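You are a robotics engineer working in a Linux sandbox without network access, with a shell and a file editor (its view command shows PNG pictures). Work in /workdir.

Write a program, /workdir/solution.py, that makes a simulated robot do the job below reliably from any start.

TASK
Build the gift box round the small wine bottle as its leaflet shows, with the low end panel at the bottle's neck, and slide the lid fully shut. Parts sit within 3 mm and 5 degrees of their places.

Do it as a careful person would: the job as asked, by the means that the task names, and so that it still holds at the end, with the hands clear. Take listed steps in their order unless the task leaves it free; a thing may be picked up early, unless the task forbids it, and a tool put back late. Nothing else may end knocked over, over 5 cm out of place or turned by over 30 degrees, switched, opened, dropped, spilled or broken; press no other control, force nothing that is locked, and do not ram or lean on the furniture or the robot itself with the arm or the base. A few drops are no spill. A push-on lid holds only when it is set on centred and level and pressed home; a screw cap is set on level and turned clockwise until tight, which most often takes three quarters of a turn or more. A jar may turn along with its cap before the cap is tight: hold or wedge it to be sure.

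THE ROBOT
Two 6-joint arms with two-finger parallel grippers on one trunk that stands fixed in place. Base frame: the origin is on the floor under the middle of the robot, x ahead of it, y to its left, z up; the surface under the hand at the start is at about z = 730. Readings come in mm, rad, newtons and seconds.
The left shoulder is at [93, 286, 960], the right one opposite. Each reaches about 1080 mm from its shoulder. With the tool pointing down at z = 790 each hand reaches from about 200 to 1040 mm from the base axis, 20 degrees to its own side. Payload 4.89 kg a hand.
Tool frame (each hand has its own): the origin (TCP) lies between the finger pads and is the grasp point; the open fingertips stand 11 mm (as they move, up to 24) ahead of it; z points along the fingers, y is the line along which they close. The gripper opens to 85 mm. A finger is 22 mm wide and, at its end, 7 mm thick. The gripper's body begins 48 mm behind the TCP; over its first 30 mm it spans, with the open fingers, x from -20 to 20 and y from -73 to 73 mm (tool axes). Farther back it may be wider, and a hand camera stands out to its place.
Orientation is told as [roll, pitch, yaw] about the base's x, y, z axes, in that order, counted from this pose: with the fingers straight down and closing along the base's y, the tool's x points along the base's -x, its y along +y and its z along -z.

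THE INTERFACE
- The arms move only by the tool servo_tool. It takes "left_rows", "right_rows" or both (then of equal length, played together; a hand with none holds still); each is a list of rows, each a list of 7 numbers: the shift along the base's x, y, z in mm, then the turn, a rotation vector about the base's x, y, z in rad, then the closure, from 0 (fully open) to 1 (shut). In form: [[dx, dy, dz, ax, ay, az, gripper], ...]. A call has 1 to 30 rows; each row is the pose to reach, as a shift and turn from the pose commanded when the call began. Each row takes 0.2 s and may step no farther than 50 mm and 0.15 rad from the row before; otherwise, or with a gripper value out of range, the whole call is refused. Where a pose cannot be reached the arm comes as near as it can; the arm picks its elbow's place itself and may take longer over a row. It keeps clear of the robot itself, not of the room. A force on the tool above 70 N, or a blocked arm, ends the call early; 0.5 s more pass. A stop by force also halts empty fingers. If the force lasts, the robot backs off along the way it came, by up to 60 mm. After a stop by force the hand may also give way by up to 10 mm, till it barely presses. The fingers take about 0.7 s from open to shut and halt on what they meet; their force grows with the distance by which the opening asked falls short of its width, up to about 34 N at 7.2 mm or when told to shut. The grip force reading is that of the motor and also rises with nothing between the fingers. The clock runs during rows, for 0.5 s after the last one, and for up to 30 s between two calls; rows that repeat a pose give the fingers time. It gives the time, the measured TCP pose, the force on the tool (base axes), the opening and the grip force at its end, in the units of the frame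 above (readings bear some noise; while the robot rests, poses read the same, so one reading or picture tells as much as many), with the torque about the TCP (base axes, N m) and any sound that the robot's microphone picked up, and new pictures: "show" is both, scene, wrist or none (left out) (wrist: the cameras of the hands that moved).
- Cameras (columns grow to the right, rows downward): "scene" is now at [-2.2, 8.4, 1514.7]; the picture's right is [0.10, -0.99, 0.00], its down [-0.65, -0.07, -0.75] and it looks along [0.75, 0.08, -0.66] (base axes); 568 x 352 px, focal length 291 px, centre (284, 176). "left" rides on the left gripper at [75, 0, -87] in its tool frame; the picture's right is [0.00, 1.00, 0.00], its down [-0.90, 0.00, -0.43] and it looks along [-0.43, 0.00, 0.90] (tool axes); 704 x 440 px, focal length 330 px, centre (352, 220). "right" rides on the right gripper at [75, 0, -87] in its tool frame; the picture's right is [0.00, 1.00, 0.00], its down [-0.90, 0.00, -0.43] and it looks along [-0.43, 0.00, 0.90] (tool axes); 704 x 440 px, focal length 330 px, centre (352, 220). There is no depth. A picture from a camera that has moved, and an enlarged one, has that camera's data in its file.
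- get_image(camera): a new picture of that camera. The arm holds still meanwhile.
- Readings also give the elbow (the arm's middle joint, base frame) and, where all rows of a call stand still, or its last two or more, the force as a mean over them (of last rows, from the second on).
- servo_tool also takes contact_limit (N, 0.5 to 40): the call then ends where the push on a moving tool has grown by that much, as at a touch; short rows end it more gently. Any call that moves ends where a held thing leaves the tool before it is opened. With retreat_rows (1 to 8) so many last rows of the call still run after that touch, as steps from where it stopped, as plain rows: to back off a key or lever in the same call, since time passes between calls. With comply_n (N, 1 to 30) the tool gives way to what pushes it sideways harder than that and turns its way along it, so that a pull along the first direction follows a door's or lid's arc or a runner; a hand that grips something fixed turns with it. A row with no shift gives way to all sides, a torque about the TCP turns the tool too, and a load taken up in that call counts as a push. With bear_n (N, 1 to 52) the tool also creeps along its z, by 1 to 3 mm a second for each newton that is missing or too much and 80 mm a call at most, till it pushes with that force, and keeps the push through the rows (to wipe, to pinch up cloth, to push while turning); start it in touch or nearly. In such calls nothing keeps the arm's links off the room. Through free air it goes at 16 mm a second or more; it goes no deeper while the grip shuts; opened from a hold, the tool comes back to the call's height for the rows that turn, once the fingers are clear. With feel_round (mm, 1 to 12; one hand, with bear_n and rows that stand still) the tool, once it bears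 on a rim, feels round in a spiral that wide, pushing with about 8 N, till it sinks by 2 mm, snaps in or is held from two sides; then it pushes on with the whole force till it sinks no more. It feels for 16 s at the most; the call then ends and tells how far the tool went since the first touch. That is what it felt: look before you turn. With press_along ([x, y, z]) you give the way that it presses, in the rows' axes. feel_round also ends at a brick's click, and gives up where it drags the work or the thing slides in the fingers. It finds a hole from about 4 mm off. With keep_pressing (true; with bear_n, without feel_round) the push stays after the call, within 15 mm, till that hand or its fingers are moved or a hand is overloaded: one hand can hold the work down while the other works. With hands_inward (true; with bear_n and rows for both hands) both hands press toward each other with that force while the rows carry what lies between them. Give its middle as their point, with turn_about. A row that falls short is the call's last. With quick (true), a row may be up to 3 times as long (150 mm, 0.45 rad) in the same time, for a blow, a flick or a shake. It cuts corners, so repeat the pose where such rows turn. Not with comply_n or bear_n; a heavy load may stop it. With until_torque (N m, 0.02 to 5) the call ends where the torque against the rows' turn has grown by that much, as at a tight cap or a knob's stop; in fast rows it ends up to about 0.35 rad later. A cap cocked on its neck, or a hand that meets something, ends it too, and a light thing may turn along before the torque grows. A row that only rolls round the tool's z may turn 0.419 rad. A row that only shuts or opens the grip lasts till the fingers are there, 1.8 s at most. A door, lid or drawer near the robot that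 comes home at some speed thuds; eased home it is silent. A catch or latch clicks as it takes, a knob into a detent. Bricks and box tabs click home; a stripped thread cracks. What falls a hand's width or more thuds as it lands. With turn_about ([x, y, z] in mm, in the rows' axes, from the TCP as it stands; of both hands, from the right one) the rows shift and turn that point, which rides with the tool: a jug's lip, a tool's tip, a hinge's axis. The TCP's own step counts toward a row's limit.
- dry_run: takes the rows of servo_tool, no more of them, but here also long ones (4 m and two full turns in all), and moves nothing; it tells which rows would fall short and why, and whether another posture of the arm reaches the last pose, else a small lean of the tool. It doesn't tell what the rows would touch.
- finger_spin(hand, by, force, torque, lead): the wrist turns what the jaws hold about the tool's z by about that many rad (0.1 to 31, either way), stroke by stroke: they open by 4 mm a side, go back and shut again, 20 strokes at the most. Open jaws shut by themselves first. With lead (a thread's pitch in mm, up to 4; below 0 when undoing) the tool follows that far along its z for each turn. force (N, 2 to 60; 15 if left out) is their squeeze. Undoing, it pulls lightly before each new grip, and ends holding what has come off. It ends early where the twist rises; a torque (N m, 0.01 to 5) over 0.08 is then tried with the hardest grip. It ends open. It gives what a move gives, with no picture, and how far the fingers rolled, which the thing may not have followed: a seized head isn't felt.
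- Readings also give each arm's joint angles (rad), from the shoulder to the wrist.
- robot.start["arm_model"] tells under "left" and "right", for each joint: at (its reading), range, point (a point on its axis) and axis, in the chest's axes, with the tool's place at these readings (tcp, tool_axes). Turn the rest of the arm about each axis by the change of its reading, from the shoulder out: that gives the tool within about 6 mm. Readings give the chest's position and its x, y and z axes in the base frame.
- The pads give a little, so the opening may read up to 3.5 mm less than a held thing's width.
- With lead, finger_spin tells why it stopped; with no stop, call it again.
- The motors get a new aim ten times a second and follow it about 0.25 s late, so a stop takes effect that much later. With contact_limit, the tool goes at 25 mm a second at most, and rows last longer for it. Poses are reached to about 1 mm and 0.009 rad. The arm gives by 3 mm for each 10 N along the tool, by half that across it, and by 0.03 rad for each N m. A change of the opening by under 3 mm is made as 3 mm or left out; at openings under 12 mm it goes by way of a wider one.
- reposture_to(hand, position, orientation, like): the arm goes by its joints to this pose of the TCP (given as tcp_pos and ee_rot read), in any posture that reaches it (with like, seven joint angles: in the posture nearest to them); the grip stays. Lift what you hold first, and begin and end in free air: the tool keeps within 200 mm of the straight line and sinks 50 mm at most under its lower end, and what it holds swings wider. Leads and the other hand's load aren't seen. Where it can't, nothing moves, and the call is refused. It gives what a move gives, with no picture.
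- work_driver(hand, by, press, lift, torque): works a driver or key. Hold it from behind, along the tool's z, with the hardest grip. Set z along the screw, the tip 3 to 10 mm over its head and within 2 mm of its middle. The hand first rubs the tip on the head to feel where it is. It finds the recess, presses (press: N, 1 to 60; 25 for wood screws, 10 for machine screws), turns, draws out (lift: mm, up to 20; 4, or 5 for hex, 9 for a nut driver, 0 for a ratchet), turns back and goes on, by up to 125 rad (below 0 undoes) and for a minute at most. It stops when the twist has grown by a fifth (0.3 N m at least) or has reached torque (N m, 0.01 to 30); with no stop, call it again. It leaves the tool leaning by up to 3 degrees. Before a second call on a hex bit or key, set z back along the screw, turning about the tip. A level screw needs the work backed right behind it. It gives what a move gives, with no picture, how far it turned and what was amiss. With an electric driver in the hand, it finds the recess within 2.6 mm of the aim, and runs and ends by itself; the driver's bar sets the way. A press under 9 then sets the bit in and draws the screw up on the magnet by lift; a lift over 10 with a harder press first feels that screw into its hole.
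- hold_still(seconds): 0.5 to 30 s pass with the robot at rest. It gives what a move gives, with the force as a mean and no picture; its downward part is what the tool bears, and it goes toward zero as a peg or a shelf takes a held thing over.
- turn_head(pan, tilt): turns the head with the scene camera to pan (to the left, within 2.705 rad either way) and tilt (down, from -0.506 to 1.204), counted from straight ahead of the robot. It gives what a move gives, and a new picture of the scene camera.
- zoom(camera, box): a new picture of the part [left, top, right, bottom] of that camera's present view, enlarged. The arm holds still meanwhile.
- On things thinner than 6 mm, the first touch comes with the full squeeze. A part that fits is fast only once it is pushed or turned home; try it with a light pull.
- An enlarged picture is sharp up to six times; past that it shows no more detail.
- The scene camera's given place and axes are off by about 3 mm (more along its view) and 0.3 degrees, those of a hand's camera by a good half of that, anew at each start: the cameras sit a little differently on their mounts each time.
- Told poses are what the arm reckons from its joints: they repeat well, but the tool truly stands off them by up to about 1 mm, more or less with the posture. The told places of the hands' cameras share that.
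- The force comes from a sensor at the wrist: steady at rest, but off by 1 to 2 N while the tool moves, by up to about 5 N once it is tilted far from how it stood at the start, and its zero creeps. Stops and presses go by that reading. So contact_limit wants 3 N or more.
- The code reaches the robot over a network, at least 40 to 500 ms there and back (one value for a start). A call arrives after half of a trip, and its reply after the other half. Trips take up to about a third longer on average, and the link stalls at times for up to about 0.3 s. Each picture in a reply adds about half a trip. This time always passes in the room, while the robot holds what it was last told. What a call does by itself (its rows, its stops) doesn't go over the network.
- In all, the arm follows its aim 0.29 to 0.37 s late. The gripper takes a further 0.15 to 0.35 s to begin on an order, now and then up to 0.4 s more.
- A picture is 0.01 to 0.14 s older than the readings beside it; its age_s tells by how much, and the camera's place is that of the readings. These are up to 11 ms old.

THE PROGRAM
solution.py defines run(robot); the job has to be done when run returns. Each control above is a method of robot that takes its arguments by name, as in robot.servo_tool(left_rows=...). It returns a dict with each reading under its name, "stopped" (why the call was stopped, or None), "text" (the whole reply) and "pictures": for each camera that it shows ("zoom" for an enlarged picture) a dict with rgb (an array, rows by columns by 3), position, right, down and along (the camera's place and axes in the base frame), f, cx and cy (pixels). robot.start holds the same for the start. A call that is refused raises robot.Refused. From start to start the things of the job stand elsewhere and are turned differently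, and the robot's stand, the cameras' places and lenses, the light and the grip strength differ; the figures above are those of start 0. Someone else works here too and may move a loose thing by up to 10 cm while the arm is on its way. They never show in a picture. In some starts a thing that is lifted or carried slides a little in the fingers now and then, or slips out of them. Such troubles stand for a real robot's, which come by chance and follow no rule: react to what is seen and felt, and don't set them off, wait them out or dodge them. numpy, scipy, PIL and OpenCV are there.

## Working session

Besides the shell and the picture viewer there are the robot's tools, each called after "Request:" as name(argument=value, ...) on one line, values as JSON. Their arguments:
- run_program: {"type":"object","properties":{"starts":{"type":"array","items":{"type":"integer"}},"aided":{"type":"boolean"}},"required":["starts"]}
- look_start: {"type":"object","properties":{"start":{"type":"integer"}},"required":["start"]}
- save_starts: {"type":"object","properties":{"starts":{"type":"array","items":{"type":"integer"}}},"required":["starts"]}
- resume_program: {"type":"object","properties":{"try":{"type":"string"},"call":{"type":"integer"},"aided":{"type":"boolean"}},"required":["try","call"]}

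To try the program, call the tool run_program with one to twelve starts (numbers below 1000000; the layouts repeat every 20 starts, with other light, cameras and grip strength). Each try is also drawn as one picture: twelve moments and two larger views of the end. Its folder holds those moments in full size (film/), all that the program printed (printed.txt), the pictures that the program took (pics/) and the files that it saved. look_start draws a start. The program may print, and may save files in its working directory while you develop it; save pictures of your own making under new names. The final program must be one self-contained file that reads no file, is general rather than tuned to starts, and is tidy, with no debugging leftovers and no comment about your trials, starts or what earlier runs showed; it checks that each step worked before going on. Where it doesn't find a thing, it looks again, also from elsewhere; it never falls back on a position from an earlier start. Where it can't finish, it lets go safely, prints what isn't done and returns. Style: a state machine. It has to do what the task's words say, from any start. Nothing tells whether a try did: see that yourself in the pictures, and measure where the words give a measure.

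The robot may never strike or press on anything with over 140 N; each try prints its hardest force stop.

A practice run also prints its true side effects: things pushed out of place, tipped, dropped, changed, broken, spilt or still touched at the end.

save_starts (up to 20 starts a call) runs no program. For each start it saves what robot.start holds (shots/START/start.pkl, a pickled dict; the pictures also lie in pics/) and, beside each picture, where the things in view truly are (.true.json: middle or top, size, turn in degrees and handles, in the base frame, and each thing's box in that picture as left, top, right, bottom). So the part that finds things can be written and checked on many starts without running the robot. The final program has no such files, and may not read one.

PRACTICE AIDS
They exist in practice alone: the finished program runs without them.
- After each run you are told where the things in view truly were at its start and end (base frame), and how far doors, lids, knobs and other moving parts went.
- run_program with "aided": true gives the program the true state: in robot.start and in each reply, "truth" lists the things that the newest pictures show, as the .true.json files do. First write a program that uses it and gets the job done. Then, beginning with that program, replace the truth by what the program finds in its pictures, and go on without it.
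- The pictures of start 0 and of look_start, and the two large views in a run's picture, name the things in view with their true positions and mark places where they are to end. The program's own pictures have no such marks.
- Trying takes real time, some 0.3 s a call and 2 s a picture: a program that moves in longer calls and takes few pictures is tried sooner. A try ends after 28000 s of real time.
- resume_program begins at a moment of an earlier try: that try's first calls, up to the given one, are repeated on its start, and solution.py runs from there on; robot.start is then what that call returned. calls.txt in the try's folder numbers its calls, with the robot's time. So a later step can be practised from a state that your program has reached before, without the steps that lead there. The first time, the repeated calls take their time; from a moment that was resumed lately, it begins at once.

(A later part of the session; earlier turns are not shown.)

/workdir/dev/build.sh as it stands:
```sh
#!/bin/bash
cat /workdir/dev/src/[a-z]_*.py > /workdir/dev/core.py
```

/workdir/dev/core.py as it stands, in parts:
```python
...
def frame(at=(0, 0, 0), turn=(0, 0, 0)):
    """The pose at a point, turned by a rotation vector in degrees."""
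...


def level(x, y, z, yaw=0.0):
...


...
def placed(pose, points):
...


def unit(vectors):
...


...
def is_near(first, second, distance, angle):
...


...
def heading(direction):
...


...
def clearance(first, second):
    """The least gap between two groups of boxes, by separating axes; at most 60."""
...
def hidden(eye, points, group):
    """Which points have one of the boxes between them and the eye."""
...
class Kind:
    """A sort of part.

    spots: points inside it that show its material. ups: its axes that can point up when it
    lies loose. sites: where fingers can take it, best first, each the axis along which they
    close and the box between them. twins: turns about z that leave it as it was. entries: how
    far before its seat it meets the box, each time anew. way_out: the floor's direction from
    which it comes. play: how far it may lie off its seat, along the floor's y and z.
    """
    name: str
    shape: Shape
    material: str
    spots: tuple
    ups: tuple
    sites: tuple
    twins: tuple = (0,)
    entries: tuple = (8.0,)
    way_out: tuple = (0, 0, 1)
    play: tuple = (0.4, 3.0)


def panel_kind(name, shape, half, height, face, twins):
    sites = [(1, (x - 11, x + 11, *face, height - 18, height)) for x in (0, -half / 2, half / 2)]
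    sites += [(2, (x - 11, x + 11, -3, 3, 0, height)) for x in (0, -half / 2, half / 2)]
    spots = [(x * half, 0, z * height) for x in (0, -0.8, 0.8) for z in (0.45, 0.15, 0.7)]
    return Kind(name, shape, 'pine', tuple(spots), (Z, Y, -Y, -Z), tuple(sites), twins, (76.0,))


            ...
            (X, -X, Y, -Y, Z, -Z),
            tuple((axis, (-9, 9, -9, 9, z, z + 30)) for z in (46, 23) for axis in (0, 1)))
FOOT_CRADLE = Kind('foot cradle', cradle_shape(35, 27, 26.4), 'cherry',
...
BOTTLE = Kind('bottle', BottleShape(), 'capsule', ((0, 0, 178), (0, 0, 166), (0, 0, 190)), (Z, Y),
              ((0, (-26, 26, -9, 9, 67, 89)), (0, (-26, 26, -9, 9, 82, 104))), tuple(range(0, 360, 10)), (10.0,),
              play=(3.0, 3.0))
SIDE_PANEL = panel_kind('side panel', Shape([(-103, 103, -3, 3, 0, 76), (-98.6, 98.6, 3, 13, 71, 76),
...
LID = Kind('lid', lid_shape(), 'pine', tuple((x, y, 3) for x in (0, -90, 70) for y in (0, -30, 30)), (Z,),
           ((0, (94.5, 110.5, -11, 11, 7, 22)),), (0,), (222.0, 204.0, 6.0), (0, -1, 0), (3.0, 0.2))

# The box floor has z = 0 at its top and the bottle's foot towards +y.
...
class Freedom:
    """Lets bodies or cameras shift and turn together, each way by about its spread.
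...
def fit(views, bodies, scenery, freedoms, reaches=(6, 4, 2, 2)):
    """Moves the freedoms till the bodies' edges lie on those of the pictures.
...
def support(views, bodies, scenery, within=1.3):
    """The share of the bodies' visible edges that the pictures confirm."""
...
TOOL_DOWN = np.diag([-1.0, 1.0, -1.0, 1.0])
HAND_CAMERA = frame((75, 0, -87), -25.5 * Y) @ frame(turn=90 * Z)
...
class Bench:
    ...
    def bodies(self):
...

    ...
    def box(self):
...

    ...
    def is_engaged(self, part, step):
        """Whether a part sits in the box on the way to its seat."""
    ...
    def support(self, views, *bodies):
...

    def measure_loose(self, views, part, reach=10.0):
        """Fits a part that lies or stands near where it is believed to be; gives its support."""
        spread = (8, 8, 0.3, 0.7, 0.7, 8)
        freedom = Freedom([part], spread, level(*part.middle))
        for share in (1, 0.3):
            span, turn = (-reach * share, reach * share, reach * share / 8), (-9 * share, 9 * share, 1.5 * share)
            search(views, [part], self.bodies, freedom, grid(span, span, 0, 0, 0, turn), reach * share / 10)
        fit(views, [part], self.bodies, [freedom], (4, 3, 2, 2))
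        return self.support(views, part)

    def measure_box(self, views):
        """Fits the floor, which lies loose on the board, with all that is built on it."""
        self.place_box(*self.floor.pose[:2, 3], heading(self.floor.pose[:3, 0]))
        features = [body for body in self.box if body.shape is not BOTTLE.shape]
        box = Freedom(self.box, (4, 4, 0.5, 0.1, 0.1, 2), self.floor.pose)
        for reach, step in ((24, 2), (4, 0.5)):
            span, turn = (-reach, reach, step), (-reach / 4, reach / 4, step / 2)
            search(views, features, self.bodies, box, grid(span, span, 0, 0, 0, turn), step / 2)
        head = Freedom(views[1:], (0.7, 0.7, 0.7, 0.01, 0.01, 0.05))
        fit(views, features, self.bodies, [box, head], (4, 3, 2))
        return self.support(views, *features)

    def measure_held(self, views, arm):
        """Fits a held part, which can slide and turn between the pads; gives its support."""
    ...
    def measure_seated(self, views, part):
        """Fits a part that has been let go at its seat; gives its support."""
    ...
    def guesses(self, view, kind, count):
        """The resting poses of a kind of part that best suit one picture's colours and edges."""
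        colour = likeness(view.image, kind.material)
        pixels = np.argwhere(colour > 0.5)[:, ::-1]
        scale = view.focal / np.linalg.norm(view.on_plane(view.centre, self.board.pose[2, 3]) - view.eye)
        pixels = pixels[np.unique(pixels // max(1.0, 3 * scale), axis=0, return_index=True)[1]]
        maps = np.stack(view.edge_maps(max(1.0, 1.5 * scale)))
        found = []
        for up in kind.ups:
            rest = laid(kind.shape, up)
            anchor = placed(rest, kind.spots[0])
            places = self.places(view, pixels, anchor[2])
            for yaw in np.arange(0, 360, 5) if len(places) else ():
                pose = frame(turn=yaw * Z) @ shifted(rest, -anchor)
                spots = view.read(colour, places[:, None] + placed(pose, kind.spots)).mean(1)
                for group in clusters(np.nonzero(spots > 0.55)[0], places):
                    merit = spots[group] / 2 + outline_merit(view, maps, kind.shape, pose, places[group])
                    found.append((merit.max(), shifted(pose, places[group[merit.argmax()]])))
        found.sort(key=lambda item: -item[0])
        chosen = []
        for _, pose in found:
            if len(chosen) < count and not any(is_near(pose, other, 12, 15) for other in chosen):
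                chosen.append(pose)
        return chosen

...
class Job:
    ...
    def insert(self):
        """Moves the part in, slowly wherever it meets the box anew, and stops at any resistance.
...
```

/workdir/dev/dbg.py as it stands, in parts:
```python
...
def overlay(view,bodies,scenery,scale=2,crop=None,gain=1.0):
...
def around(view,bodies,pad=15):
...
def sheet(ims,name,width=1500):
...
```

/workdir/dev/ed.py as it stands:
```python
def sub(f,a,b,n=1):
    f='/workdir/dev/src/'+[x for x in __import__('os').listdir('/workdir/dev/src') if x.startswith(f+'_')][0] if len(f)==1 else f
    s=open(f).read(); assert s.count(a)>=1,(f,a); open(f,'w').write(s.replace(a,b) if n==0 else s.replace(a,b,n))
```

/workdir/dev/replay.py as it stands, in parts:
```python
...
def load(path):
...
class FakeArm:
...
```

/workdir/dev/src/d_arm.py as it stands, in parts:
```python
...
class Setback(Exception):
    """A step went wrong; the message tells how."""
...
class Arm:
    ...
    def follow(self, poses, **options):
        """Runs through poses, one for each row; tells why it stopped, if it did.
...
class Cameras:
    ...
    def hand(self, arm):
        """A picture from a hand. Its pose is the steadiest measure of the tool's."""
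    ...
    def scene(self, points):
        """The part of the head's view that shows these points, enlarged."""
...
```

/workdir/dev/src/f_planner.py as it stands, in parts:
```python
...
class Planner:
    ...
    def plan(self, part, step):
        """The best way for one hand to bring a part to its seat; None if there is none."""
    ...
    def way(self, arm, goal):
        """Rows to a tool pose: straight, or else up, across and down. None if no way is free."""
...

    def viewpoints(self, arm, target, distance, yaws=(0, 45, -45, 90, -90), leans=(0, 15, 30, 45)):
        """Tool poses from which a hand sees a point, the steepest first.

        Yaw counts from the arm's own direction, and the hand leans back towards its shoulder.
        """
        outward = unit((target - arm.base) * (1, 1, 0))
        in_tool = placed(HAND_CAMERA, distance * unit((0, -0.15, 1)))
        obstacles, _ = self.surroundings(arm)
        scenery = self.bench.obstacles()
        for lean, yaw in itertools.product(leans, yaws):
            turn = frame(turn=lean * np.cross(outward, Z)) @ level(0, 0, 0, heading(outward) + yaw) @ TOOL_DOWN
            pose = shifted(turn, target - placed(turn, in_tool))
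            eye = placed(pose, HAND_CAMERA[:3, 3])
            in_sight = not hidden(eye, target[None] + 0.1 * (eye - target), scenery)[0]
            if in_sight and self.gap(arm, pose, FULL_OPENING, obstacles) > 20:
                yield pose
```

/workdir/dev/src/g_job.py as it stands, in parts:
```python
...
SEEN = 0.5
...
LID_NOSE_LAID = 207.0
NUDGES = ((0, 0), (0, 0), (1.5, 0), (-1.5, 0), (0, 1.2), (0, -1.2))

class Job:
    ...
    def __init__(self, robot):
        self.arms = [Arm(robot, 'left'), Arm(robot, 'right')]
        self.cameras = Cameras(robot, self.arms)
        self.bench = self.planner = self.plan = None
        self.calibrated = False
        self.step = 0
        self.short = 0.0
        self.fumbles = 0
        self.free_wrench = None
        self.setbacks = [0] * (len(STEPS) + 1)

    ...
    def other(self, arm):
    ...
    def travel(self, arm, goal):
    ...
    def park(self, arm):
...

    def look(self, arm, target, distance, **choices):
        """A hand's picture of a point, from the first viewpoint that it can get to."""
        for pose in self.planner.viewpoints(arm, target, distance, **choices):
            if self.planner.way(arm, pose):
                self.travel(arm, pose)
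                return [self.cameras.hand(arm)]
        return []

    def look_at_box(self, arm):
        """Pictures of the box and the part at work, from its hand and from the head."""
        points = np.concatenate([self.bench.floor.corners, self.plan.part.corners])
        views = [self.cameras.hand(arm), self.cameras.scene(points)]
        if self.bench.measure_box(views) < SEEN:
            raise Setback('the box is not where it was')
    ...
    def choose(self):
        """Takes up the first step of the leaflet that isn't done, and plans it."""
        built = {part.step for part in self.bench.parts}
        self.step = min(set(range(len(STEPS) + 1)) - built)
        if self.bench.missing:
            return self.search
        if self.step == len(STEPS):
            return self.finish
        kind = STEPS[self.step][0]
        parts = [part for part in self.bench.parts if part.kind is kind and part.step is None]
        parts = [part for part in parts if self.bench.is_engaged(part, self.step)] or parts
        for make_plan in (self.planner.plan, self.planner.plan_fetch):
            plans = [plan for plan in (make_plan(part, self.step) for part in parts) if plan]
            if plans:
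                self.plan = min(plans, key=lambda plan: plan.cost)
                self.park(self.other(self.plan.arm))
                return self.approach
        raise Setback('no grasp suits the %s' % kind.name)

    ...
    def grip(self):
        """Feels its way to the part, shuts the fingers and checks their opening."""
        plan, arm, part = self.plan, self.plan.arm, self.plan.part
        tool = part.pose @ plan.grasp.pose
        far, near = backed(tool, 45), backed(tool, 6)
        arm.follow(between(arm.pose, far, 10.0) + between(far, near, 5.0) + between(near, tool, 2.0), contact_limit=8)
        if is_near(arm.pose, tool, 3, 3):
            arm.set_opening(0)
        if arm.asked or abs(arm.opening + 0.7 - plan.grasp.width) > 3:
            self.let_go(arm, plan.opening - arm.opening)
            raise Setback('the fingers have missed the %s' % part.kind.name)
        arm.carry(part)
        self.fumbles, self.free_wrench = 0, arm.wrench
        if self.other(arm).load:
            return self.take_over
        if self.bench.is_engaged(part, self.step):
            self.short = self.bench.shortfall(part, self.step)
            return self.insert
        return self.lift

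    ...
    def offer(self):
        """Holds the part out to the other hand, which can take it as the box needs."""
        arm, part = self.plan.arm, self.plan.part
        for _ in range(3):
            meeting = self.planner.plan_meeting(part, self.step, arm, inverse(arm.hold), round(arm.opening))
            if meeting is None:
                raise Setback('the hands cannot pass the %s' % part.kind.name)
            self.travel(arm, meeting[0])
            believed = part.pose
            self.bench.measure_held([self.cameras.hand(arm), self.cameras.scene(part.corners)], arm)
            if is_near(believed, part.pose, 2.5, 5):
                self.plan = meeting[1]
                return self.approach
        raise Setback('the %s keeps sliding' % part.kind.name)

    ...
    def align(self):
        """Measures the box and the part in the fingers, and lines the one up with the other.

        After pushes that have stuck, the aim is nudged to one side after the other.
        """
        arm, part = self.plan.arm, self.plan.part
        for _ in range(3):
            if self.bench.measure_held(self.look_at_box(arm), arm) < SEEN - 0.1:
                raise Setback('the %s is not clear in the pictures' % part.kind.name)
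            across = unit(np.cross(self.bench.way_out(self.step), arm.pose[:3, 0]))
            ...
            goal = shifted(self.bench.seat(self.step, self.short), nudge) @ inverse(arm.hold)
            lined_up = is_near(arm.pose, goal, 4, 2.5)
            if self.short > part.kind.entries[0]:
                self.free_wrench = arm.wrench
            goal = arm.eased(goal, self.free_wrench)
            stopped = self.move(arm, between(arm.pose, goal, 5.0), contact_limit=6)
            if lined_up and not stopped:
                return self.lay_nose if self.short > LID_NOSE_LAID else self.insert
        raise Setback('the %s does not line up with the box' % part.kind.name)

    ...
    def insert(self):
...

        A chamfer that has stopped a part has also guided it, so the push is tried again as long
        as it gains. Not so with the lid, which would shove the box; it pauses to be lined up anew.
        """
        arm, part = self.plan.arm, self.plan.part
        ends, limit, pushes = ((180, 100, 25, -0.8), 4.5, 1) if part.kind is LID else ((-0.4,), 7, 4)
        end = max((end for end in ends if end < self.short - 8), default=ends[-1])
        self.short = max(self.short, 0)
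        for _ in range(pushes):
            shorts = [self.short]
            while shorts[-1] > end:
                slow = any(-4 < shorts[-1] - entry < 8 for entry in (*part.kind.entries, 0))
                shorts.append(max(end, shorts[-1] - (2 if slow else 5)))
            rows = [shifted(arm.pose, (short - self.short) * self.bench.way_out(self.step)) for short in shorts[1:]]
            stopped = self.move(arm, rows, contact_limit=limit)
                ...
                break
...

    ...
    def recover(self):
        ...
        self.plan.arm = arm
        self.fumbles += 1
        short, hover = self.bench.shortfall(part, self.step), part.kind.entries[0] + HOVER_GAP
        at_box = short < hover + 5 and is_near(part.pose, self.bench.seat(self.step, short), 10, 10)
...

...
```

View /tmp/a.png

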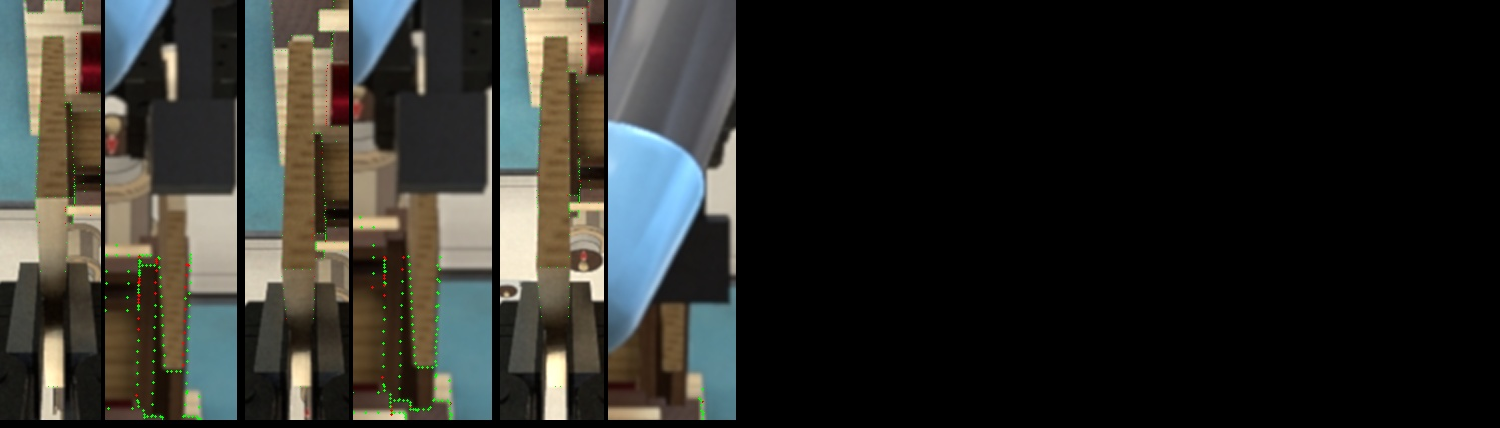

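```bash
cd /workdir/dev && cat > /tmp/p4.py <<'E'
import sys; sys.path.insert(0,'/workdir/dev')
from replay import *
ims=[]
for f in ('019_start2/m020_loose','019_start2/m021_held','019_start2/m025_seated','019_start2/m028_seated','019_start7/m024_loose'):
    views,b,args=load('/workdir/runs/'+f+'.pkl');part=b.bodies[args[0]]
    if 'held' in f: b.measure_held(views,FakeArm(args[1],part))
    elif 'seated' in f: b.measure_seated(views,part)
    else: b.measure_loose(views,part)
    v=views[0];c=around(v,[part],12);sc=480/max(c[2]-c[0],c[3]-c[1])
    ims.append(overlay(v,[part],b.bodies,sc,c,1.6))
sheet(ims,'/tmp/a.png',1500)
E
python3 /tmp/p4.py
```

```text
(no output)
```

View /tmp/a.png

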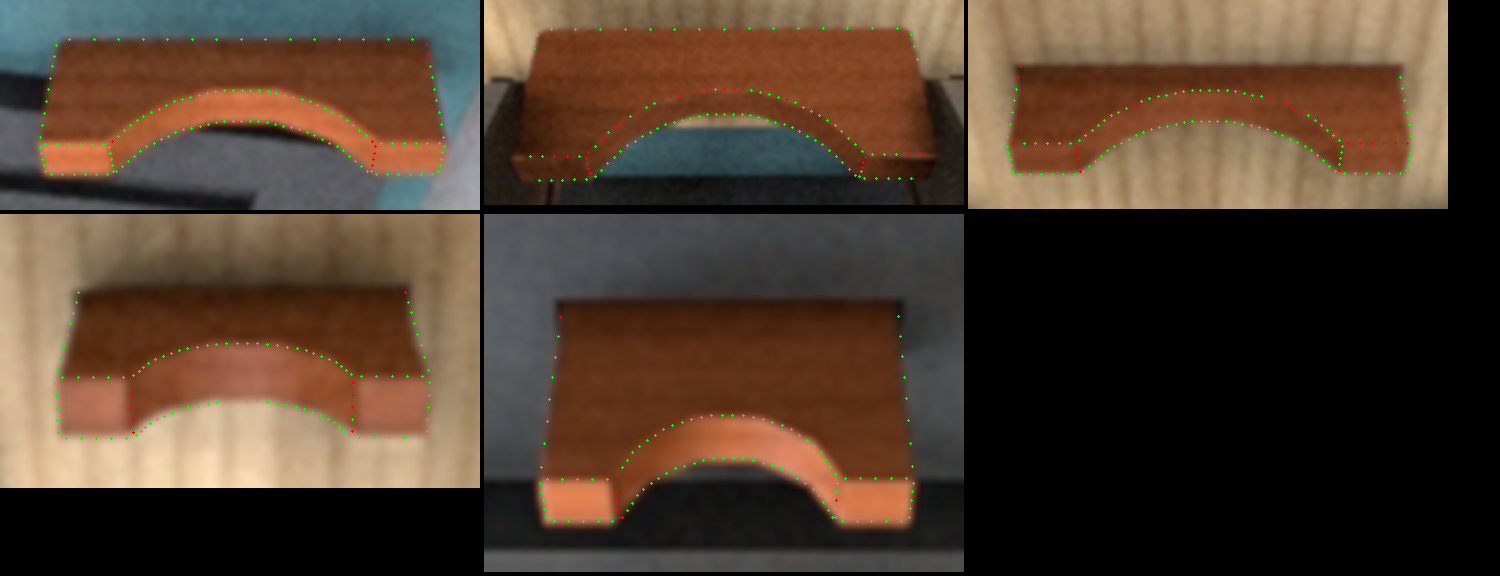

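```bash
cd /workdir/dev && python3 - <<'E'
from ed import sub
# kinds
sub('b','''    close and the box between them. twins: turns about z that leave it as it was. entries: how
    far before its seat it meets the box, each time anew. way_out: the floor's direction from
    which it comes. play: how far it may lie off its seat, along the floor's y and z.
''','''    close and the box between them. twins: turns about z that leave it as it was. lookalikes:
    turns about z that change it only a little. entries: how far before its seat it meets the
    box, each time anew. pauses: how far before its seat it is looked at again. way_out: the
    floor's direction from which it comes. play: how far it may lie off its seat, along the
    floor's y and z.
''')
sub('b','''    entries: tuple = (8.0,)
''','''    lookalikes: tuple = ()
    entries: tuple = (7.5,)
    pauses: tuple = ()
''')
sub('b',"tuple(sites), twins, (76.0,))","tuple(sites), twins,\n                entries=(76.0,), pauses=(70.0,))")
sub('b',"for z in (46, 23) for axis in (0, 1)))","for z in (46, 23) for axis in (0, 1)),\n            lookalikes=(90, 180, 270))")
sub('b',"tuple(range(0, 360, 10)), (10.0,),\n              play=","tuple(range(0, 360, 10)),\n              entries=(10.0,), play=")
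sub('b',"(0,), (222.0, 204.0, 6.0), (0, -1, 0), (3.0, 0.2))","\n           entries=(222.0, 204.0, 6.0), pauses=(180.0, 100.0, 25.0), way_out=(0, -1, 0), play=(3.0, 0.2))")
sub('b',"7, 22)),), \n","7, 22)),),\n")
# bench
sub('e','''        head = Freedom(views[1:], (0.7, 0.7, 0.7, 0.01, 0.01, 0.05))
        fit(views, features, self.bodies, [box, head], (4, 3, 2))''','''        others = [Freedom([view], (0.8, 0.8, 0.8, 0.03, 0.03, 0.05)) for view in views[1:]]
        fit(views, features, self.bodies, [box, *others], (4, 3, 2))''')
sub('e','''    def measure_loose(self''','''    def tell_apart(self, views, part):
        """Turns a part to one of its lookalikes, if the pictures confirm that one better."""
        poses = [part.pose @ level(0, 0, 0, yaw) for yaw in (0, *part.kind.lookalikes)]
        merits = []
        for part.pose in poses:
            merits.append(self.support(views, part) + 0.04 * (not merits))
        part.pose = poses[np.argmax(merits)]

    def measure_loose(self''')
sub('e','''        fit(views, [part], self.bodies, [freedom], (4, 3, 2, 2))
        return self.support(views, part)

    def measure_box''','''        fit(views, [part], self.bodies, [freedom], (4, 3, 2, 2))
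        self.tell_apart(views, part)
        return self.support(views, part)

    def measure_box''')
sub('e','''        fit(views, [part], self.bodies, [freedom], (4, 3, 2, 2))
        return self.support(views, part)

    def guesses''','''        fit(views, [part], self.bodies, [freedom], (4, 3, 2, 2))
        self.tell_apart(views, part)
        return self.support(views, part)

    def guesses''')
sub('e',"for yaw in np.arange(0, 360, 5) if len(places) else ():","for yaw in range(0, 360 // (len(kind.twins) if up[2] else 1), 5) if len(places) else ():")
sub('e',"not any(is_near(pose, other, 12, 15) for other in chosen)","not any(is_near(pose, other, 8, 15) for other in chosen)")
# planner
sub('f','''    def viewpoints(self, arm, target, distance, yaws=(0, 45, -45, 90, -90), leans=(0, 15, 30, 45)):
        """Tool poses from which a hand sees a point, the steepest first.

        Yaw counts from the arm's own direction, and the hand leans back towards its shoulder.
        """''','''    def viewpoints(self, arm, target, distance, yaws=(0, 45, -45, 90, -90), leans=(0, 15, 30, 45), tilts=(0,)):
        """Tool poses from which a hand sees a point, the steepest first.

        The hand tilts towards its camera, is turned by a yaw from the arm's own direction,
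        and leans back towards its shoulder.
        """''')
sub('f','''        for lean, yaw in itertools.product(leans, yaws):
            turn = frame(turn=lean * np.cross(outward, Z)) @ level(0, 0, 0, heading(outward) + yaw) @ TOOL_DOWN
''','''        for lean, tilt, yaw in itertools.product(leans, tilts, yaws):
            turn = frame(turn=lean * np.cross(outward, Z)) @ level(0, 0, 0, heading(outward) + yaw)
            turn = turn @ frame(turn=-tilt * Y) @ TOOL_DOWN
''')
open('src/f_planner.py','a').write('''    def cross_viewpoints(self, arm, part, first_eye):
        """Tool poses from which a hand sees much of a part, across another line of sight; best first."""
        obstacles = np.concatenate([self.bench.obstacles(part)] + [other.solids for other in self.arms if other is not arm])
        points, sight = placed(part.pose, part.shape.marks[:, 0]), unit(part.middle - first_eye)

        def merit(pose):
            eye = placed(pose, HAND_CAMERA[:3, 3])
            return np.mean(~hidden(eye, points, obstacles)) * np.linalg.norm(cross(sight, unit(part.middle - eye)))

        return sorted(self.viewpoints(arm, part.middle, 290, range(-100, 101, 20), (0, 20), (20, 35, 50)), key=merit)[::-1]


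''')
sub('f','''                yield pose


    def cross''','''                yield pose

    def cross''')
# job
sub('g','''    def look(self, arm, target, distance, **choices):
        """A hand's picture of a point, from the first viewpoint that it can get to."""
        for pose in self.planner.viewpoints(arm, target, distance, **choices):
            if self.planner.way(arm, pose):
                self.travel(arm, pose)
                return [self.cameras.hand(arm)]
        return []

    def look_at_box(self, arm):
        """Pictures of the box and the part at work, from its hand and from the head."""
        points = np.concatenate([self.bench.floor.corners, self.plan.part.corners])
        views = [self.cameras.hand(arm), self.cameras.scene(points)]
''','''    def look_from(self, arm, viewpoints):
        """A hand's picture from the first viewpoint that it can get to, in a list that may be empty."""
        for pose in itertools.islice(viewpoints, 8):
            rows = self.planner.way(arm, pose)
            if rows and not arm.follow(rows):
                return [self.cameras.hand(arm)]
        return []

    def look(self, arm, target, distance, **choices):
        return self.look_from(arm, self.planner.viewpoints(arm, target, distance, **choices))

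    def look_at_box(self, arm, closely=False):
        """Pictures of the box and the part at work: from its hand, the head and maybe the other hand."""
        part, helper = self.plan.part, self.other(arm)
        views = [self.cameras.hand(arm), self.cameras.scene(np.concatenate([self.bench.floor.corners, part.corners]))]
        if closely:
            views += self.look_from(helper, self.planner.cross_viewpoints(helper, part, views[0].eye))
            self.park(helper)
''')
sub('g','''        for _ in range(3):
            if self.bench.measure_held(self.look_at_box(arm), arm) < SEEN - 0.1:
                raise Setback('the %s is not clear in the pictures' % part.kind.name)
''','''        for _ in range(3):
            hold, outside = arm.hold, self.short > part.kind.entries[0]
            if self.bench.measure_held(self.look_at_box(arm, self.in_doubt and outside), arm) < SEEN - 0.1:
                raise Setback('the %s is not clear in the pictures' % part.kind.name)
            slipped = not is_near(hold, arm.hold, 2.5, 1.8)
            if slipped and not outside:
                raise Setback('the %s has caught and moved in the fingers' % part.kind.name)
''')
sub('g','''            lined_up = is_near(arm.pose, goal, 4, 2.5)
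            if self.short > part.kind.entries[0]:
                self.free_wrench = arm.wrench
''','''            lined_up = is_near(arm.pose, goal, 4, 2.5) and (self.in_doubt or not slipped)
            self.in_doubt |= slipped
            if outside:
                self.free_wrench = arm.wrench
''')
sub('g','''        After pushes that have stuck, the aim is nudged to one side after the other.
''','''        Once the part has slid or stuck, the other hand looks on from aside; if it sticks again
        and again, the aim is nudged to one side after the other.
''')
sub('g',"NUDGES = ((0, 0), (0, 0), (1.5, 0),","NUDGES = ((0, 0), (0, 0), (0, 0), (1.5, 0),")
sub('g',"        self.fumbles = 0\n","        self.fumbles, self.in_doubt = 0, False\n")
sub('g',"        self.fumbles, self.free_wrench = 0, arm.wrench\n","        self.fumbles, self.in_doubt, self.free_wrench = 0, False, arm.wrench\n")
sub('g',"        self.fumbles += 1\n","        self.fumbles, self.in_doubt = self.fumbles + 1, True\n")
sub('g','''        ends, limit, pushes = ((180, 100, 25, -0.8), 4.5, 1) if part.kind is LID else ((-0.4,), 7, 4)
        end = max((end for end in ends if end < self.short - 8), default=ends[-1])
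        self.short = max(self.short, 0)
        for _ in range(pushes):
            shorts = [self.short]
            while shorts[-1] > end:
                slow = any(-4 < shorts[-1] - entry < 8 for entry in (*part.kind.entries, 0))
                shorts.append(max(end, shorts[-1] - (2 if slow else 5)))
''','''        end = max((pause for pause in part.kind.pauses if pause < self.short - 4), default=-0.6)
        limit, pushes = (4.5, 1) if part.kind is LID or end > 0 else (7, 4)
        self.short = max(self.short, 0)
        for _ in range(pushes):
            shorts = [self.short]
            while shorts[-1] > end:
                ahead = min(abs(shorts[-1] - entry) for entry in (*part.kind.entries, 0))
                shorts.append(max(end, shorts[-1] - np.clip(ahead / 2, 0.8, 5)))
''')
sub('g','''        as it gains. Not so with the lid, which would shove the box; it pauses to be lined up anew.
''','''        as it gains. Not so where a panel enters, which would turn in the fingers, or with the
        lid, which would shove the box.
''')
sub('g',"        parts = [part for part in parts if self.bench.is_engaged(part, self.step)] or parts\n","        parts = [part for part in parts if clearance(part.solids, self.bench.floor.solids) < 10] or parts\n")
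E
grep -n "self.short > LID_NOSE" src/g_job.py; sed -i "s/return self.lay_nose if self.short > LID_NOSE_LAID else self.insert/return self.lay_nose if self.short > LID_NOSE_LAID else self.insert/" src/g_job.py; bash build.sh; tail -c 600 src/f_planner.py; python3 -c "import core"; cat ../solution.py
```

```text
293:                return self.lay_nose if self.short > LID_NOSE_LAID else self.insert
h of a part, across another line of sight; best first."""
        obstacles = np.concatenate([self.bench.obstacles(part)] + [other.solids for other in self.arms if other is not arm])
        points, sight = placed(part.pose, part.shape.marks[:, 0]), unit(part.middle - first_eye)

        def merit(pose):
            eye = placed(pose, HAND_CAMERA[:3, 3])
            return np.mean(~hidden(eye, points, obstacles)) * np.linalg.norm(cross(sight, unit(part.middle - eye)))

        return sorted(self.viewpoints(arm, part.middle, 290, range(-100, 101, 20), (0, 20), (20, 35, 50)), key=merit)[::-1]


import sys; sys.path.insert(0,'/workdir/dev')
import logged
def run(robot):
    logged.run(robot,lambda job,n:sum(job.setbacks)>6)
```

```bash
cd /workdir && sed -i 's/>6/>10/' solution.py && cp solution.py dev/shim.py; ls runs/019_start2 | grep -v '^m0\|^cp'; ls runs/019_start2/pics | tail -4; df -h /workdir | tail -1; du -sh runs
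```

```text
calls.txt
film
film.png
log.txt
pics
printed.txt
solution.py
start.pkl
299_right.json
299_right.png
300_zoom.json
300_zoom.png
/dev/vda        252G  2.2G   80G   3% /
670M	runs
```

Request:
run_program(starts=[20,21,23,24,26,28,29,30])

```text
start 20: the program ran to its end; ended at 264 s after 101 calls; force stops 0; side effects: none; picture: runs/021_start20/film.png
truly, at the start (base frame, mm): grooved walnut corner post middle [705.0, -95.0, 790.0], turned 0.0 degrees; grooved walnut corner post middle [705.0, -145.0, 790.0], turned -90.0 degrees; grooved walnut corner post middle [705.0, -195.0, 790.0], turned -90.0 degrees; grooved walnut corner post middle [705.0, -245.0, 790.0], turned -180.0 degrees; railed side panel middle [836.0, 420.0, 785.0], turned -90.0 degrees; railed side panel middle [891.0, 420.0, 785.0], turned -90.0 degrees; tall end panel middle [775.0, 356.0, 785.0], turned -90.0 degrees; low end panel middle [775.0, 484.0, 779.0], turned -90.0 degrees; bottle neck cradle middle [720.0, 356.0, 766.0], turned -90.0 degrees; small wine bottle middle [927.0, -319.0, 840.0], turned -20.0 degrees; small sliding lid middle [815.0, -166.0, 769.0], turned -90.0 degrees
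truly, at the end (base frame, mm): grooved walnut corner post middle [886.0, 228.0, 790.0], turned -180.0 degrees; grooved walnut corner post middle [782.0, 227.0, 790.0], turned -90.0 degrees; grooved walnut corner post middle [783.0, 11.0, 790.0], turned 0.0 degrees; grooved walnut corner post middle [887.0, 12.0, 790.0], turned 90.0 degrees; railed side panel middle [836.0, 420.0, 785.0], turned -90.0 degrees; railed side panel middle [891.0, 420.0, 785.0], turned -90.0 degrees; tall end panel middle [775.0, 356.0, 785.0], turned -90.0 degrees; low end panel middle [775.0, 484.0, 779.0], turned -90.0 degrees; bottle neck cradle middle [720.0, 356.0, 766.0], turned -90.0 degrees; bottle foot cradle middle [952.0, 361.0, 756.0], turned 122.0 degrees; small wine bottle middle [927.0, -319.0, 840.0], turned -20.0 degrees; small sliding lid middle [815.0, -166.0, 769.0], turned -90.0 degrees; mortised gift box floor middle [835.0, 120.0, 749.0], turned -90.0 degrees; teal kit board middle [820.0, 120.0, 748.0], turned -90.0 degrees; ice pail leaflet middle [1089.0, -105.0, 863.0], turned -90.0 degrees
Setback: no grasp suits the foot cradle
Setback: no grasp suits the foot cradle
Setback: no grasp suits the foot cradle
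Setback: no grasp suits the foot cradle
Setback: no grasp suits the foot cradle
Setback: no grasp suits the foot cradle
Setback: no grasp suits the foot cradle
Setback: no grasp suits the foot cradle
Setback: no grasp suits the foot cradle
Setback: no grasp suits the foot cradle
Setback: no grasp suits the foot cradle
setbacks [0, 0, 0, 0, 11, 0, 0, 0, 0, 0, 0, 0, 0] real 200

start 21: the program ran to its end; ended at 554 s after 252 calls; force stops 0; side effects: none; picture: runs/021_start21/film.png
truly, at the start (base frame, mm): grooved walnut corner post middle [605.0, -95.0, 790.0], turned 0.0 degrees; grooved walnut corner post middle [605.0, -145.0, 790.0], turned -90.0 degrees; grooved walnut corner post middle [605.0, -195.0, 790.0], turned -90.0 degrees; grooved walnut corner post middle [605.0, -245.0, 790.0], turned -180.0 degrees; railed side panel middle [736.0, 420.0, 785.0], turned -90.0 degrees; railed side panel middle [791.0, 420.0, 785.0], turned -90.0 degrees; tall end panel middle [675.0, 356.0, 785.0], turned -90.0 degrees; low end panel middle [675.0, 484.0, 779.0], turned -90.0 degrees; bottle neck cradle middle [620.0, 356.0, 766.0], turned -90.0 degrees; bottle foot cradle middle [548.0, 511.0, 744.0], turned 97.0 degrees; small wine bottle middle [808.0, -300.0, 840.0], turned 78.0 degrees; small sliding lid middle [715.0, -166.0, 769.0], turned -90.0 degrees; mortised gift box floor middle [735.0, 120.0, 749.0], turned -90.0 degrees; teal kit board middle [720.0, 120.0, 748.0], turned -90.0 degrees
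truly, at the end (base frame, mm): grooved walnut corner post middle [787.0, 228.0, 790.0], turned 180.0 degrees; grooved walnut corner post middle [683.0, 228.0, 790.0], turned -90.0 degrees; grooved walnut corner post middle [682.0, 12.0, 790.0], turned 0.0 degrees; grooved walnut corner post middle [786.0, 12.0, 790.0], turned 90.0 degrees; railed side panel middle [688.0, 120.0, 794.0], turned -90.0 degrees; railed side panel middle [781.0, 120.0, 794.0], turned 90.0 degrees; tall end panel middle [735.0, 228.0, 794.0], turned 0.0 degrees; low end panel middle [734.0, 12.0, 788.0], turned 0.0 degrees; bottle neck cradle middle [734.0, 47.0, 767.0], turned 0.0 degrees; bottle foot cradle middle [735.0, 180.0, 762.0], turned 0.0 degrees; small wine bottle middle [734.0, 120.0, 788.0], turned 180.0 degrees; small sliding lid middle [735.0, 115.0, 831.0], turned -90.0 degrees
The gift box is built and its lid is shut.
setbacks [0, 0, 0, 0, 0, 0, 0, 0, 0, 0, 0, 0, 0] real 449

start 23: the program ran to its end; ended at 768 s after 360 calls; force stops 0; side effects: none; picture: runs/021_start23/film.png
truly, at the start (base frame, mm): grooved walnut corner post middle [605.0, -95.0, 790.0], turned 0.0 degrees; grooved walnut corner post middle [605.0, -145.0, 790.0], turned -90.0 degrees; grooved walnut corner post middle [605.0, -195.0, 790.0], turned -90.0 degrees; grooved walnut corner post middle [605.0, -245.0, 790.0], turned -180.0 degrees; railed side panel middle [736.0, 420.0, 785.0], turned -90.0 degrees; railed side panel middle [791.0, 420.0, 785.0], turned -90.0 degrees; tall end panel middle [675.0, 356.0, 785.0], turned -90.0 degrees; low end panel middle [675.0, 484.0, 779.0], turned -90.0 degrees; bottle neck cradle middle [620.0, 356.0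, 766.0], turned -90.0 degrees; bottle foot cradle middle [568.0, 161.0, 756.0], turned -30.0 degrees; small wine bottle middle [804.0, -204.0, 840.0], turned -6.0 degrees; small sliding lid middle [715.0, -166.0, 769.0], turned -90.0 degrees; teal kit board middle [720.0, 120.0, 748.0], turned -90.0 degrees; mortised gift box floor middle [735.0, 120.0, 749.0], turned -90.0 degrees; gift box leaflet middle [989.0, 345.0, 863.0], turned -90.0 degrees
truly, at the end (base frame, mm): grooved walnut corner post middle [786.0, 229.0, 790.0], turned -180.0 degrees; grooved walnut corner post middle [682.0, 229.0, 790.0], turned -90.0 degrees; grooved walnut corner post middle [683.0, 12.0, 790.0], turned 0.0 degrees; grooved walnut corner post middle [787.0, 13.0, 790.0], turned 91.0 degrees; railed side panel middle [688.0, 121.0, 794.0], turned -90.0 degrees; railed side panel middle [781.0, 121.0, 794.0], turned 90.0 degrees; tall end panel middle [734.0, 229.0, 794.0], turned 0.0 degrees; low end panel middle [735.0, 13.0, 788.0], turned 0.0 degrees; bottle neck cradle middle [735.0, 49.0, 767.0], turned 0.0 degrees; bottle foot cradle middle [734.0, 180.0, 762.0], turned -180.0 degrees; small wine bottle middle [734.0, 123.0, 788.0], turned -180.0 degrees; small sliding lid middle [734.0, 115.0, 831.0], turned -90.0 degrees
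Setback: the corner post sticks 7 mm before its seat
Setback: the corner post sticks 7 mm before its seat
Setback: the corner post sticks 7 mm before its seat
Setback: the corner post sticks 6 mm before its seat
Setback: the corner post sticks 7 mm before its seat
Setback: the corner post sticks 6 mm before its seat
Setback: the corner post sticks 6 mm before its seat
Setback: the foot cradle has slipped out of the fingers
Setback: the lid sticks 41 mm before its seat
The gift box is built and its lid is shut.
setbacks [0, 0, 6, 1, 1, 0, 0, 0, 0, 0, 0, 1, 0] real 713

start 24: the program ran to its end; ended at 706 s after 331 calls; force stops 0; side effects: none; picture: runs/021_start24/film.png
truly, at the start (base frame, mm): grooved walnut corner post middle [655.0, -195.0, 790.0], turned 0.0 degrees; grooved walnut corner post middle [655.0, -245.0, 790.0], turned -90.0 degrees; grooved walnut corner post middle [655.0, -295.0, 790.0], turned -90.0 degrees; grooved walnut corner post middle [655.0, -345.0, 790.0], turned -180.0 degrees; railed side panel middle [786.0, 320.0, 785.0], turned -90.0 degrees; railed side panel middle [841.0, 320.0, 785.0], turned -90.0 degrees; tall end panel middle [725.0, 256.0, 785.0], turned -90.0 degrees; low end panel middle [725.0, 384.0, 779.0], turned -90.0 degrees; bottle neck cradle middle [670.0, 256.0, 766.0], turned -90.0 degrees; bottle foot cradle middle [629.0, 113.0, 756.0], turned -58.0 degrees; small wine bottle middle [860.0, -361.0, 840.0], turned 89.0 degrees; small sliding lid middle [765.0, -266.0, 769.0], turned -90.0 degrees; teal kit board middle [770.0, 20.0, 748.0], turned -90.0 degrees; mortised gift box floor middle [785.0, 20.0, 749.0], turned -90.0 degrees
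truly, at the end (base frame, mm): grooved walnut corner post middle [837.0, 129.0, 790.0], turned -180.0 degrees; grooved walnut corner post middle [733.0, 129.0, 790.0], turned -90.0 degrees; grooved walnut corner post middle [734.0, -87.0, 790.0], turned 0.0 degrees; grooved walnut corner post middle [839.0, -134.0, 759.0], turned -90.0 degrees; railed side panel middle [739.0, 21.0, 794.0], turned -90.0 degrees; railed side panel middle [832.0, 22.0, 794.0], turned 90.0 degrees; tall end panel middle [785.0, 129.0, 794.0], turned 0.0 degrees; low end panel middle [785.0, -87.0, 788.0], turned -180.0 degrees; bottle neck cradle middle [786.0, -51.0, 767.0], turned -180.0 degrees; small wine bottle middle [785.0, 23.0, 788.0], turned -179.0 degrees; small sliding lid middle [786.0, 16.0, 831.0], turned -90.0 degrees
Setback: the corner post sticks 6 mm before its seat
Setback: the neck cradle sticks 7 mm before its seat
Setback: the side panel has caught and moved in the fingers
Setback: the side panel does not sit right
Setback: the side panel sticks 6 mm before its seat
Setback: the side panel has caught and moved in the fingers
The gift box is built and its lid is shut.
setbacks [0, 0, 0, 1, 0, 1, 0, 4, 0, 0, 0, 0, 0] real 660

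start 26: the program ran to its end; ended at 662 s after 338 calls; force stops 0; side effects: none; picture: runs/021_start26/film.png
truly, at the start (base frame, mm): grooved walnut corner post middle [655.0, -295.0, 790.0], turned 0.0 degrees; grooved walnut corner post middle [655.0, -345.0, 790.0], turned -90.0 degrees; grooved walnut corner post middle [655.0, -395.0, 790.0], turned -90.0 degrees; grooved walnut corner post middle [655.0, -445.0, 790.0], turned -180.0 degrees; railed side panel middle [786.0, 220.0, 785.0], turned -90.0 degrees; railed side panel middle [841.0, 220.0, 785.0], turned -90.0 degrees; tall end panel middle [725.0, 156.0, 785.0], turned -90.0 degrees; low end panel middle [725.0, 284.0, 779.0], turned -90.0 degrees; bottle neck cradle middle [670.0, 156.0, 766.0], turned -90.0 degrees; bottle foot cradle middle [622.0, 377.0, 734.0], turned 19.0 degrees; small wine bottle middle [877.0, -497.0, 840.0], turned -54.0 degrees; small sliding lid middle [765.0, -366.0, 769.0], turned -90.0 degrees; teal kit board middle [770.0, -80.0, 748.0], turned -90.0 degrees
truly, at the end (base frame, mm): grooved walnut corner post middle [838.0, -187.0, 790.0], turned 90.0 degrees; grooved walnut corner post middle [837.0, 29.0, 790.0], turned -180.0 degrees; grooved walnut corner post middle [732.0, 28.0, 790.0], turned -90.0 degrees; grooved walnut corner post middle [733.0, -188.0, 790.0], turned 0.0 degrees; railed side panel middle [738.0, -80.0, 794.0], turned -90.0 degrees; railed side panel middle [832.0, -79.0, 794.0], turned 90.0 degrees; tall end panel middle [784.0, 28.0, 794.0], turned 0.0 degrees; low end panel middle [785.0, -188.0, 788.0], turned -180.0 degrees; small wine bottle middle [784.0, -78.0, 788.0], turned -180.0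 degrees; small sliding lid middle [784.0, -85.0, 831.0], turned -90.0 degrees
Setback: the corner post sticks 6 mm before its seat
Setback: the corner post sticks 5 mm before its seat
Setback: the corner post sticks 6 mm before its seat
Setback: the corner post sticks 6 mm before its seat
Setback: the corner post sticks 6 mm before its seat
Setback: the tall end panel has caught and moved in the fingers
Setback: the tall end panel has caught and moved in the fingers
The gift box is built and its lid is shut.
setbacks [0, 0, 0, 5, 0, 0, 0, 0, 0, 2, 0, 0, 0] real 633

start 28: the program ran to its end; ended at 773 s after 377 calls; force stops 0; side effects: none; picture: runs/021_start28/film.png
truly, at the start (base frame, mm): grooved walnut corner post middle [655.0, -145.0, 790.0], turned 0.0 degrees; grooved walnut corner post middle [655.0, -195.0, 790.0], turned -90.0 degrees; grooved walnut corner post middle [655.0, -245.0, 790.0], turned -90.0 degrees; grooved walnut corner post middle [655.0, -295.0, 790.0], turned -180.0 degrees; railed side panel middle [786.0, 370.0, 785.0], turned -90.0 degrees; railed side panel middle [841.0, 370.0, 785.0], turned -90.0 degrees; tall end panel middle [725.0, 306.0, 785.0], turned -90.0 degrees; low end panel middle [725.0, 434.0, 779.0], turned -90.0 degrees; bottle neck cradle middle [670.0, 306.0, 766.0], turned -90.0 degrees; bottle foot cradle middle [621.0, 230.0, 756.0], turned -111.0 degrees; small wine bottle middle [878.0, -346.0, 840.0], turned -146.0 degrees; small sliding lid middle [765.0, -216.0, 769.0], turned -90.0 degrees; teal kit board middle [770.0, 70.0, 748.0], turned -90.0 degrees; gift box leaflet middle [1039.0, 295.0, 863.0], turned -90.0 degrees; mortised gift box floor middle [785.0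, 70.0, 749.0], turned -90.0 degrees
truly, at the end (base frame, mm): grooved walnut corner post middle [837.0, 178.0, 790.0], turned 180.0 degrees; grooved walnut corner post middle [733.0, 178.0, 790.0], turned -90.0 degrees; grooved walnut corner post middle [733.0, -38.0, 790.0], turned -1.0 degrees; grooved walnut corner post middle [837.0, -38.0, 790.0], turned 90.0 degrees; railed side panel middle [739.0, 71.0, 794.0], turned -90.0 degrees; railed side panel middle [832.0, 70.0, 794.0], turned 90.0 degrees; tall end panel middle [786.0, 178.0, 794.0], turned 0.0 degrees; low end panel middle [785.0, -38.0, 788.0], turned 180.0 degrees; bottle neck cradle middle [785.0, -2.0, 767.0], turned 0.0 degrees; bottle foot cradle middle [785.0, 130.0, 762.0], turned 180.0 degrees; small wine bottle middle [785.0, 72.0, 788.0], turned 180.0 degrees; small sliding lid middle [785.0, 65.0, 831.0], turned -90.0 degrees
Setback: the corner post sticks 6 mm before its seat
Setback: the corner post sticks 7 mm before its seat
Setback: the corner post sticks 6 mm before its seat
Setback: the neck cradle sticks 7 mm before its seat
Setback: the neck cradle sticks 7 mm before its seat
Setback: the side panel has caught and moved in the fingers
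Setback: the side panel has caught and moved in the fingers
Setback: the side panel has caught and moved in the fingers
Setback: the side panel sticks 75 mm before its seat
Setback: the side panel sticks 75 mm before its seat
The gift box is built and its lid is shut.
setbacks [0, 0, 3, 0, 0, 2, 0, 5, 0, 0, 0, 0, 0] real 738

start 29: the program ran to its end; ended at 404 s after 183 calls; force stops 0; side effects: none; picture: runs/021_start29/film.png
truly, at the start (base frame, mm): grooved walnut corner post middle [655.0, -195.0, 790.0], turned 0.0 degrees; grooved walnut corner post middle [655.0, -245.0, 790.0], turned -90.0 degrees; grooved walnut corner post middle [655.0, -295.0, 790.0], turned -90.0 degrees; grooved walnut corner post middle [655.0, -345.0, 790.0], turned -180.0 degrees; railed side panel middle [786.0, 320.0, 785.0], turned -90.0 degrees; railed side panel middle [841.0, 320.0, 785.0], turned -90.0 degrees; tall end panel middle [725.0, 256.0, 785.0], turned -90.0 degrees; low end panel middle [725.0, 384.0, 779.0], turned -90.0 degrees; bottle neck cradle middle [670.0, 256.0, 766.0], turned -90.0 degrees; bottle foot cradle middle [642.0, 177.0, 756.0], turned -40.0 degrees; small wine bottle middle [866.0, -411.0, 840.0], turned 67.0 degrees; small sliding lid middle [765.0, -266.0, 769.0], turned -90.0 degrees; teal kit board middle [770.0, 20.0, 748.0], turned -90.0 degrees; mortised gift box floor middle [785.0, 20.0, 749.0], turned -90.0 degrees; gift box leaflet middle [1039.0, 245.0, 863.0], turned -90.0 degrees
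truly, at the end (base frame, mm): grooved walnut corner post middle [837.0, 128.0, 790.0], turned 179.0 degrees; grooved walnut corner post middle [733.0, 128.0, 790.0], turned -91.0 degrees; grooved walnut corner post middle [733.0, -89.0, 790.0], turned 0.0 degrees; grooved walnut corner post middle [837.0, -88.0, 790.0], turned 90.0 degrees; railed side panel middle [786.0, 320.0, 785.0], turned -90.0 degrees; railed side panel middle [841.0, 320.0, 785.0], turned -90.0 degrees; tall end panel middle [725.0, 256.0, 785.0], turned -90.0 degrees; low end panel middle [725.0, 384.0, 779.0], turned -90.0 degrees; bottle neck cradle middle [785.0, -53.0, 767.0], turned -180.0 degrees; bottle foot cradle middle [785.0, 80.0, 762.0], turned 180.0 degrees; small wine bottle middle [866.0, -411.0, 840.0], turned 67.0 degrees; small sliding lid middle [765.0, -266.0, 769.0], turned -90.0 degrees; ice pail leaflet middle [1039.0, -205.0, 863.0], turned -90.0 degrees; mortised gift box floor middle [785.0, 20.0, 749.0], turned -90.0 degrees
Setback: the corner post sticks 7 mm before its seat
Setback: the bottle is not where it was
Setback: the bottle is not where it was
Setback: the bottle is not where it was
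Setback: the bottle is not where it was
Setback: the bottle is not where it was
Setback: the bottle is not where it was
Setback: the bottle is not where it was
Setback: the bottle is not where it was
Setback: the bottle is not where it was
Setback: the bottle is not where it was
setbacks [0, 1, 0, 0, 0, 0, 10, 0, 0, 0, 0, 0, 0] real 276

start 30: the program ran to its end; ended at 663 s after 323 calls; force stops 0; side effects: none; picture: runs/021_start30/film.png
truly, at the start (base frame, mm): grooved walnut corner post middle [755.0, -195.0, 790.0], turned 0.0 degrees; grooved walnut corner post middle [755.0, -245.0, 790.0], turned -90.0 degrees; grooved walnut corner post middle [755.0, -295.0, 790.0], turned -90.0 degrees; grooved walnut corner post middle [755.0, -345.0, 790.0], turned -180.0 degrees; railed side panel middle [886.0, 320.0, 785.0], turned -90.0 degrees; railed side panel middle [941.0, 320.0, 785.0], turned -90.0 degrees; tall end panel middle [825.0, 256.0, 785.0], turned -90.0 degrees; low end panel middle [825.0, 384.0, 779.0], turned -90.0 degrees; bottle neck cradle middle [770.0, 256.0, 766.0], turned -90.0 degrees; bottle foot cradle middle [736.0, 369.0, 756.0], turned 103.0 degrees; small wine bottle middle [980.0, -318.0, 840.0], turned -179.0 degrees; small sliding lid middle [865.0, -266.0, 769.0], turned -90.0 degrees; teal kit board middle [870.0, 20.0, 748.0], turned -90.0 degrees; mortised gift box floor middle [885.0, 20.0, 749.0], turned -90.0 degrees
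truly, at the end (base frame, mm): grooved walnut corner post middle [833.0, 129.0, 790.0], turned -90.0 degrees; grooved walnut corner post middle [937.0, 129.0, 790.0], turned -180.0 degrees; grooved walnut corner post middle [833.0, -87.0, 790.0], turned 0.0 degrees; grooved walnut corner post middle [937.0, -87.0, 790.0], turned 90.0 degrees; railed side panel middle [932.0, 22.0, 794.0], turned 90.0 degrees; railed side panel middle [838.0, 21.0, 794.0], turned -90.0 degrees; tall end panel middle [885.0, 129.0, 794.0], turned 0.0 degrees; low end panel middle [885.0, -87.0, 788.0], turned -180.0 degrees; small wine bottle middle [885.0, 21.0, 788.0], turned 0.0 degrees; small sliding lid middle [885.0, 16.0, 831.0], turned -90.0 degrees
Setback: the corner post does not line up with the box
Setback: the corner post sticks 6 mm before its seat
Setback: the side panel sticks 76 mm before its seat
The gift box is built and its lid is shut.
setbacks [0, 0, 1, 1, 0, 0, 0, 1, 0, 0, 0, 0, 0] real 655
```

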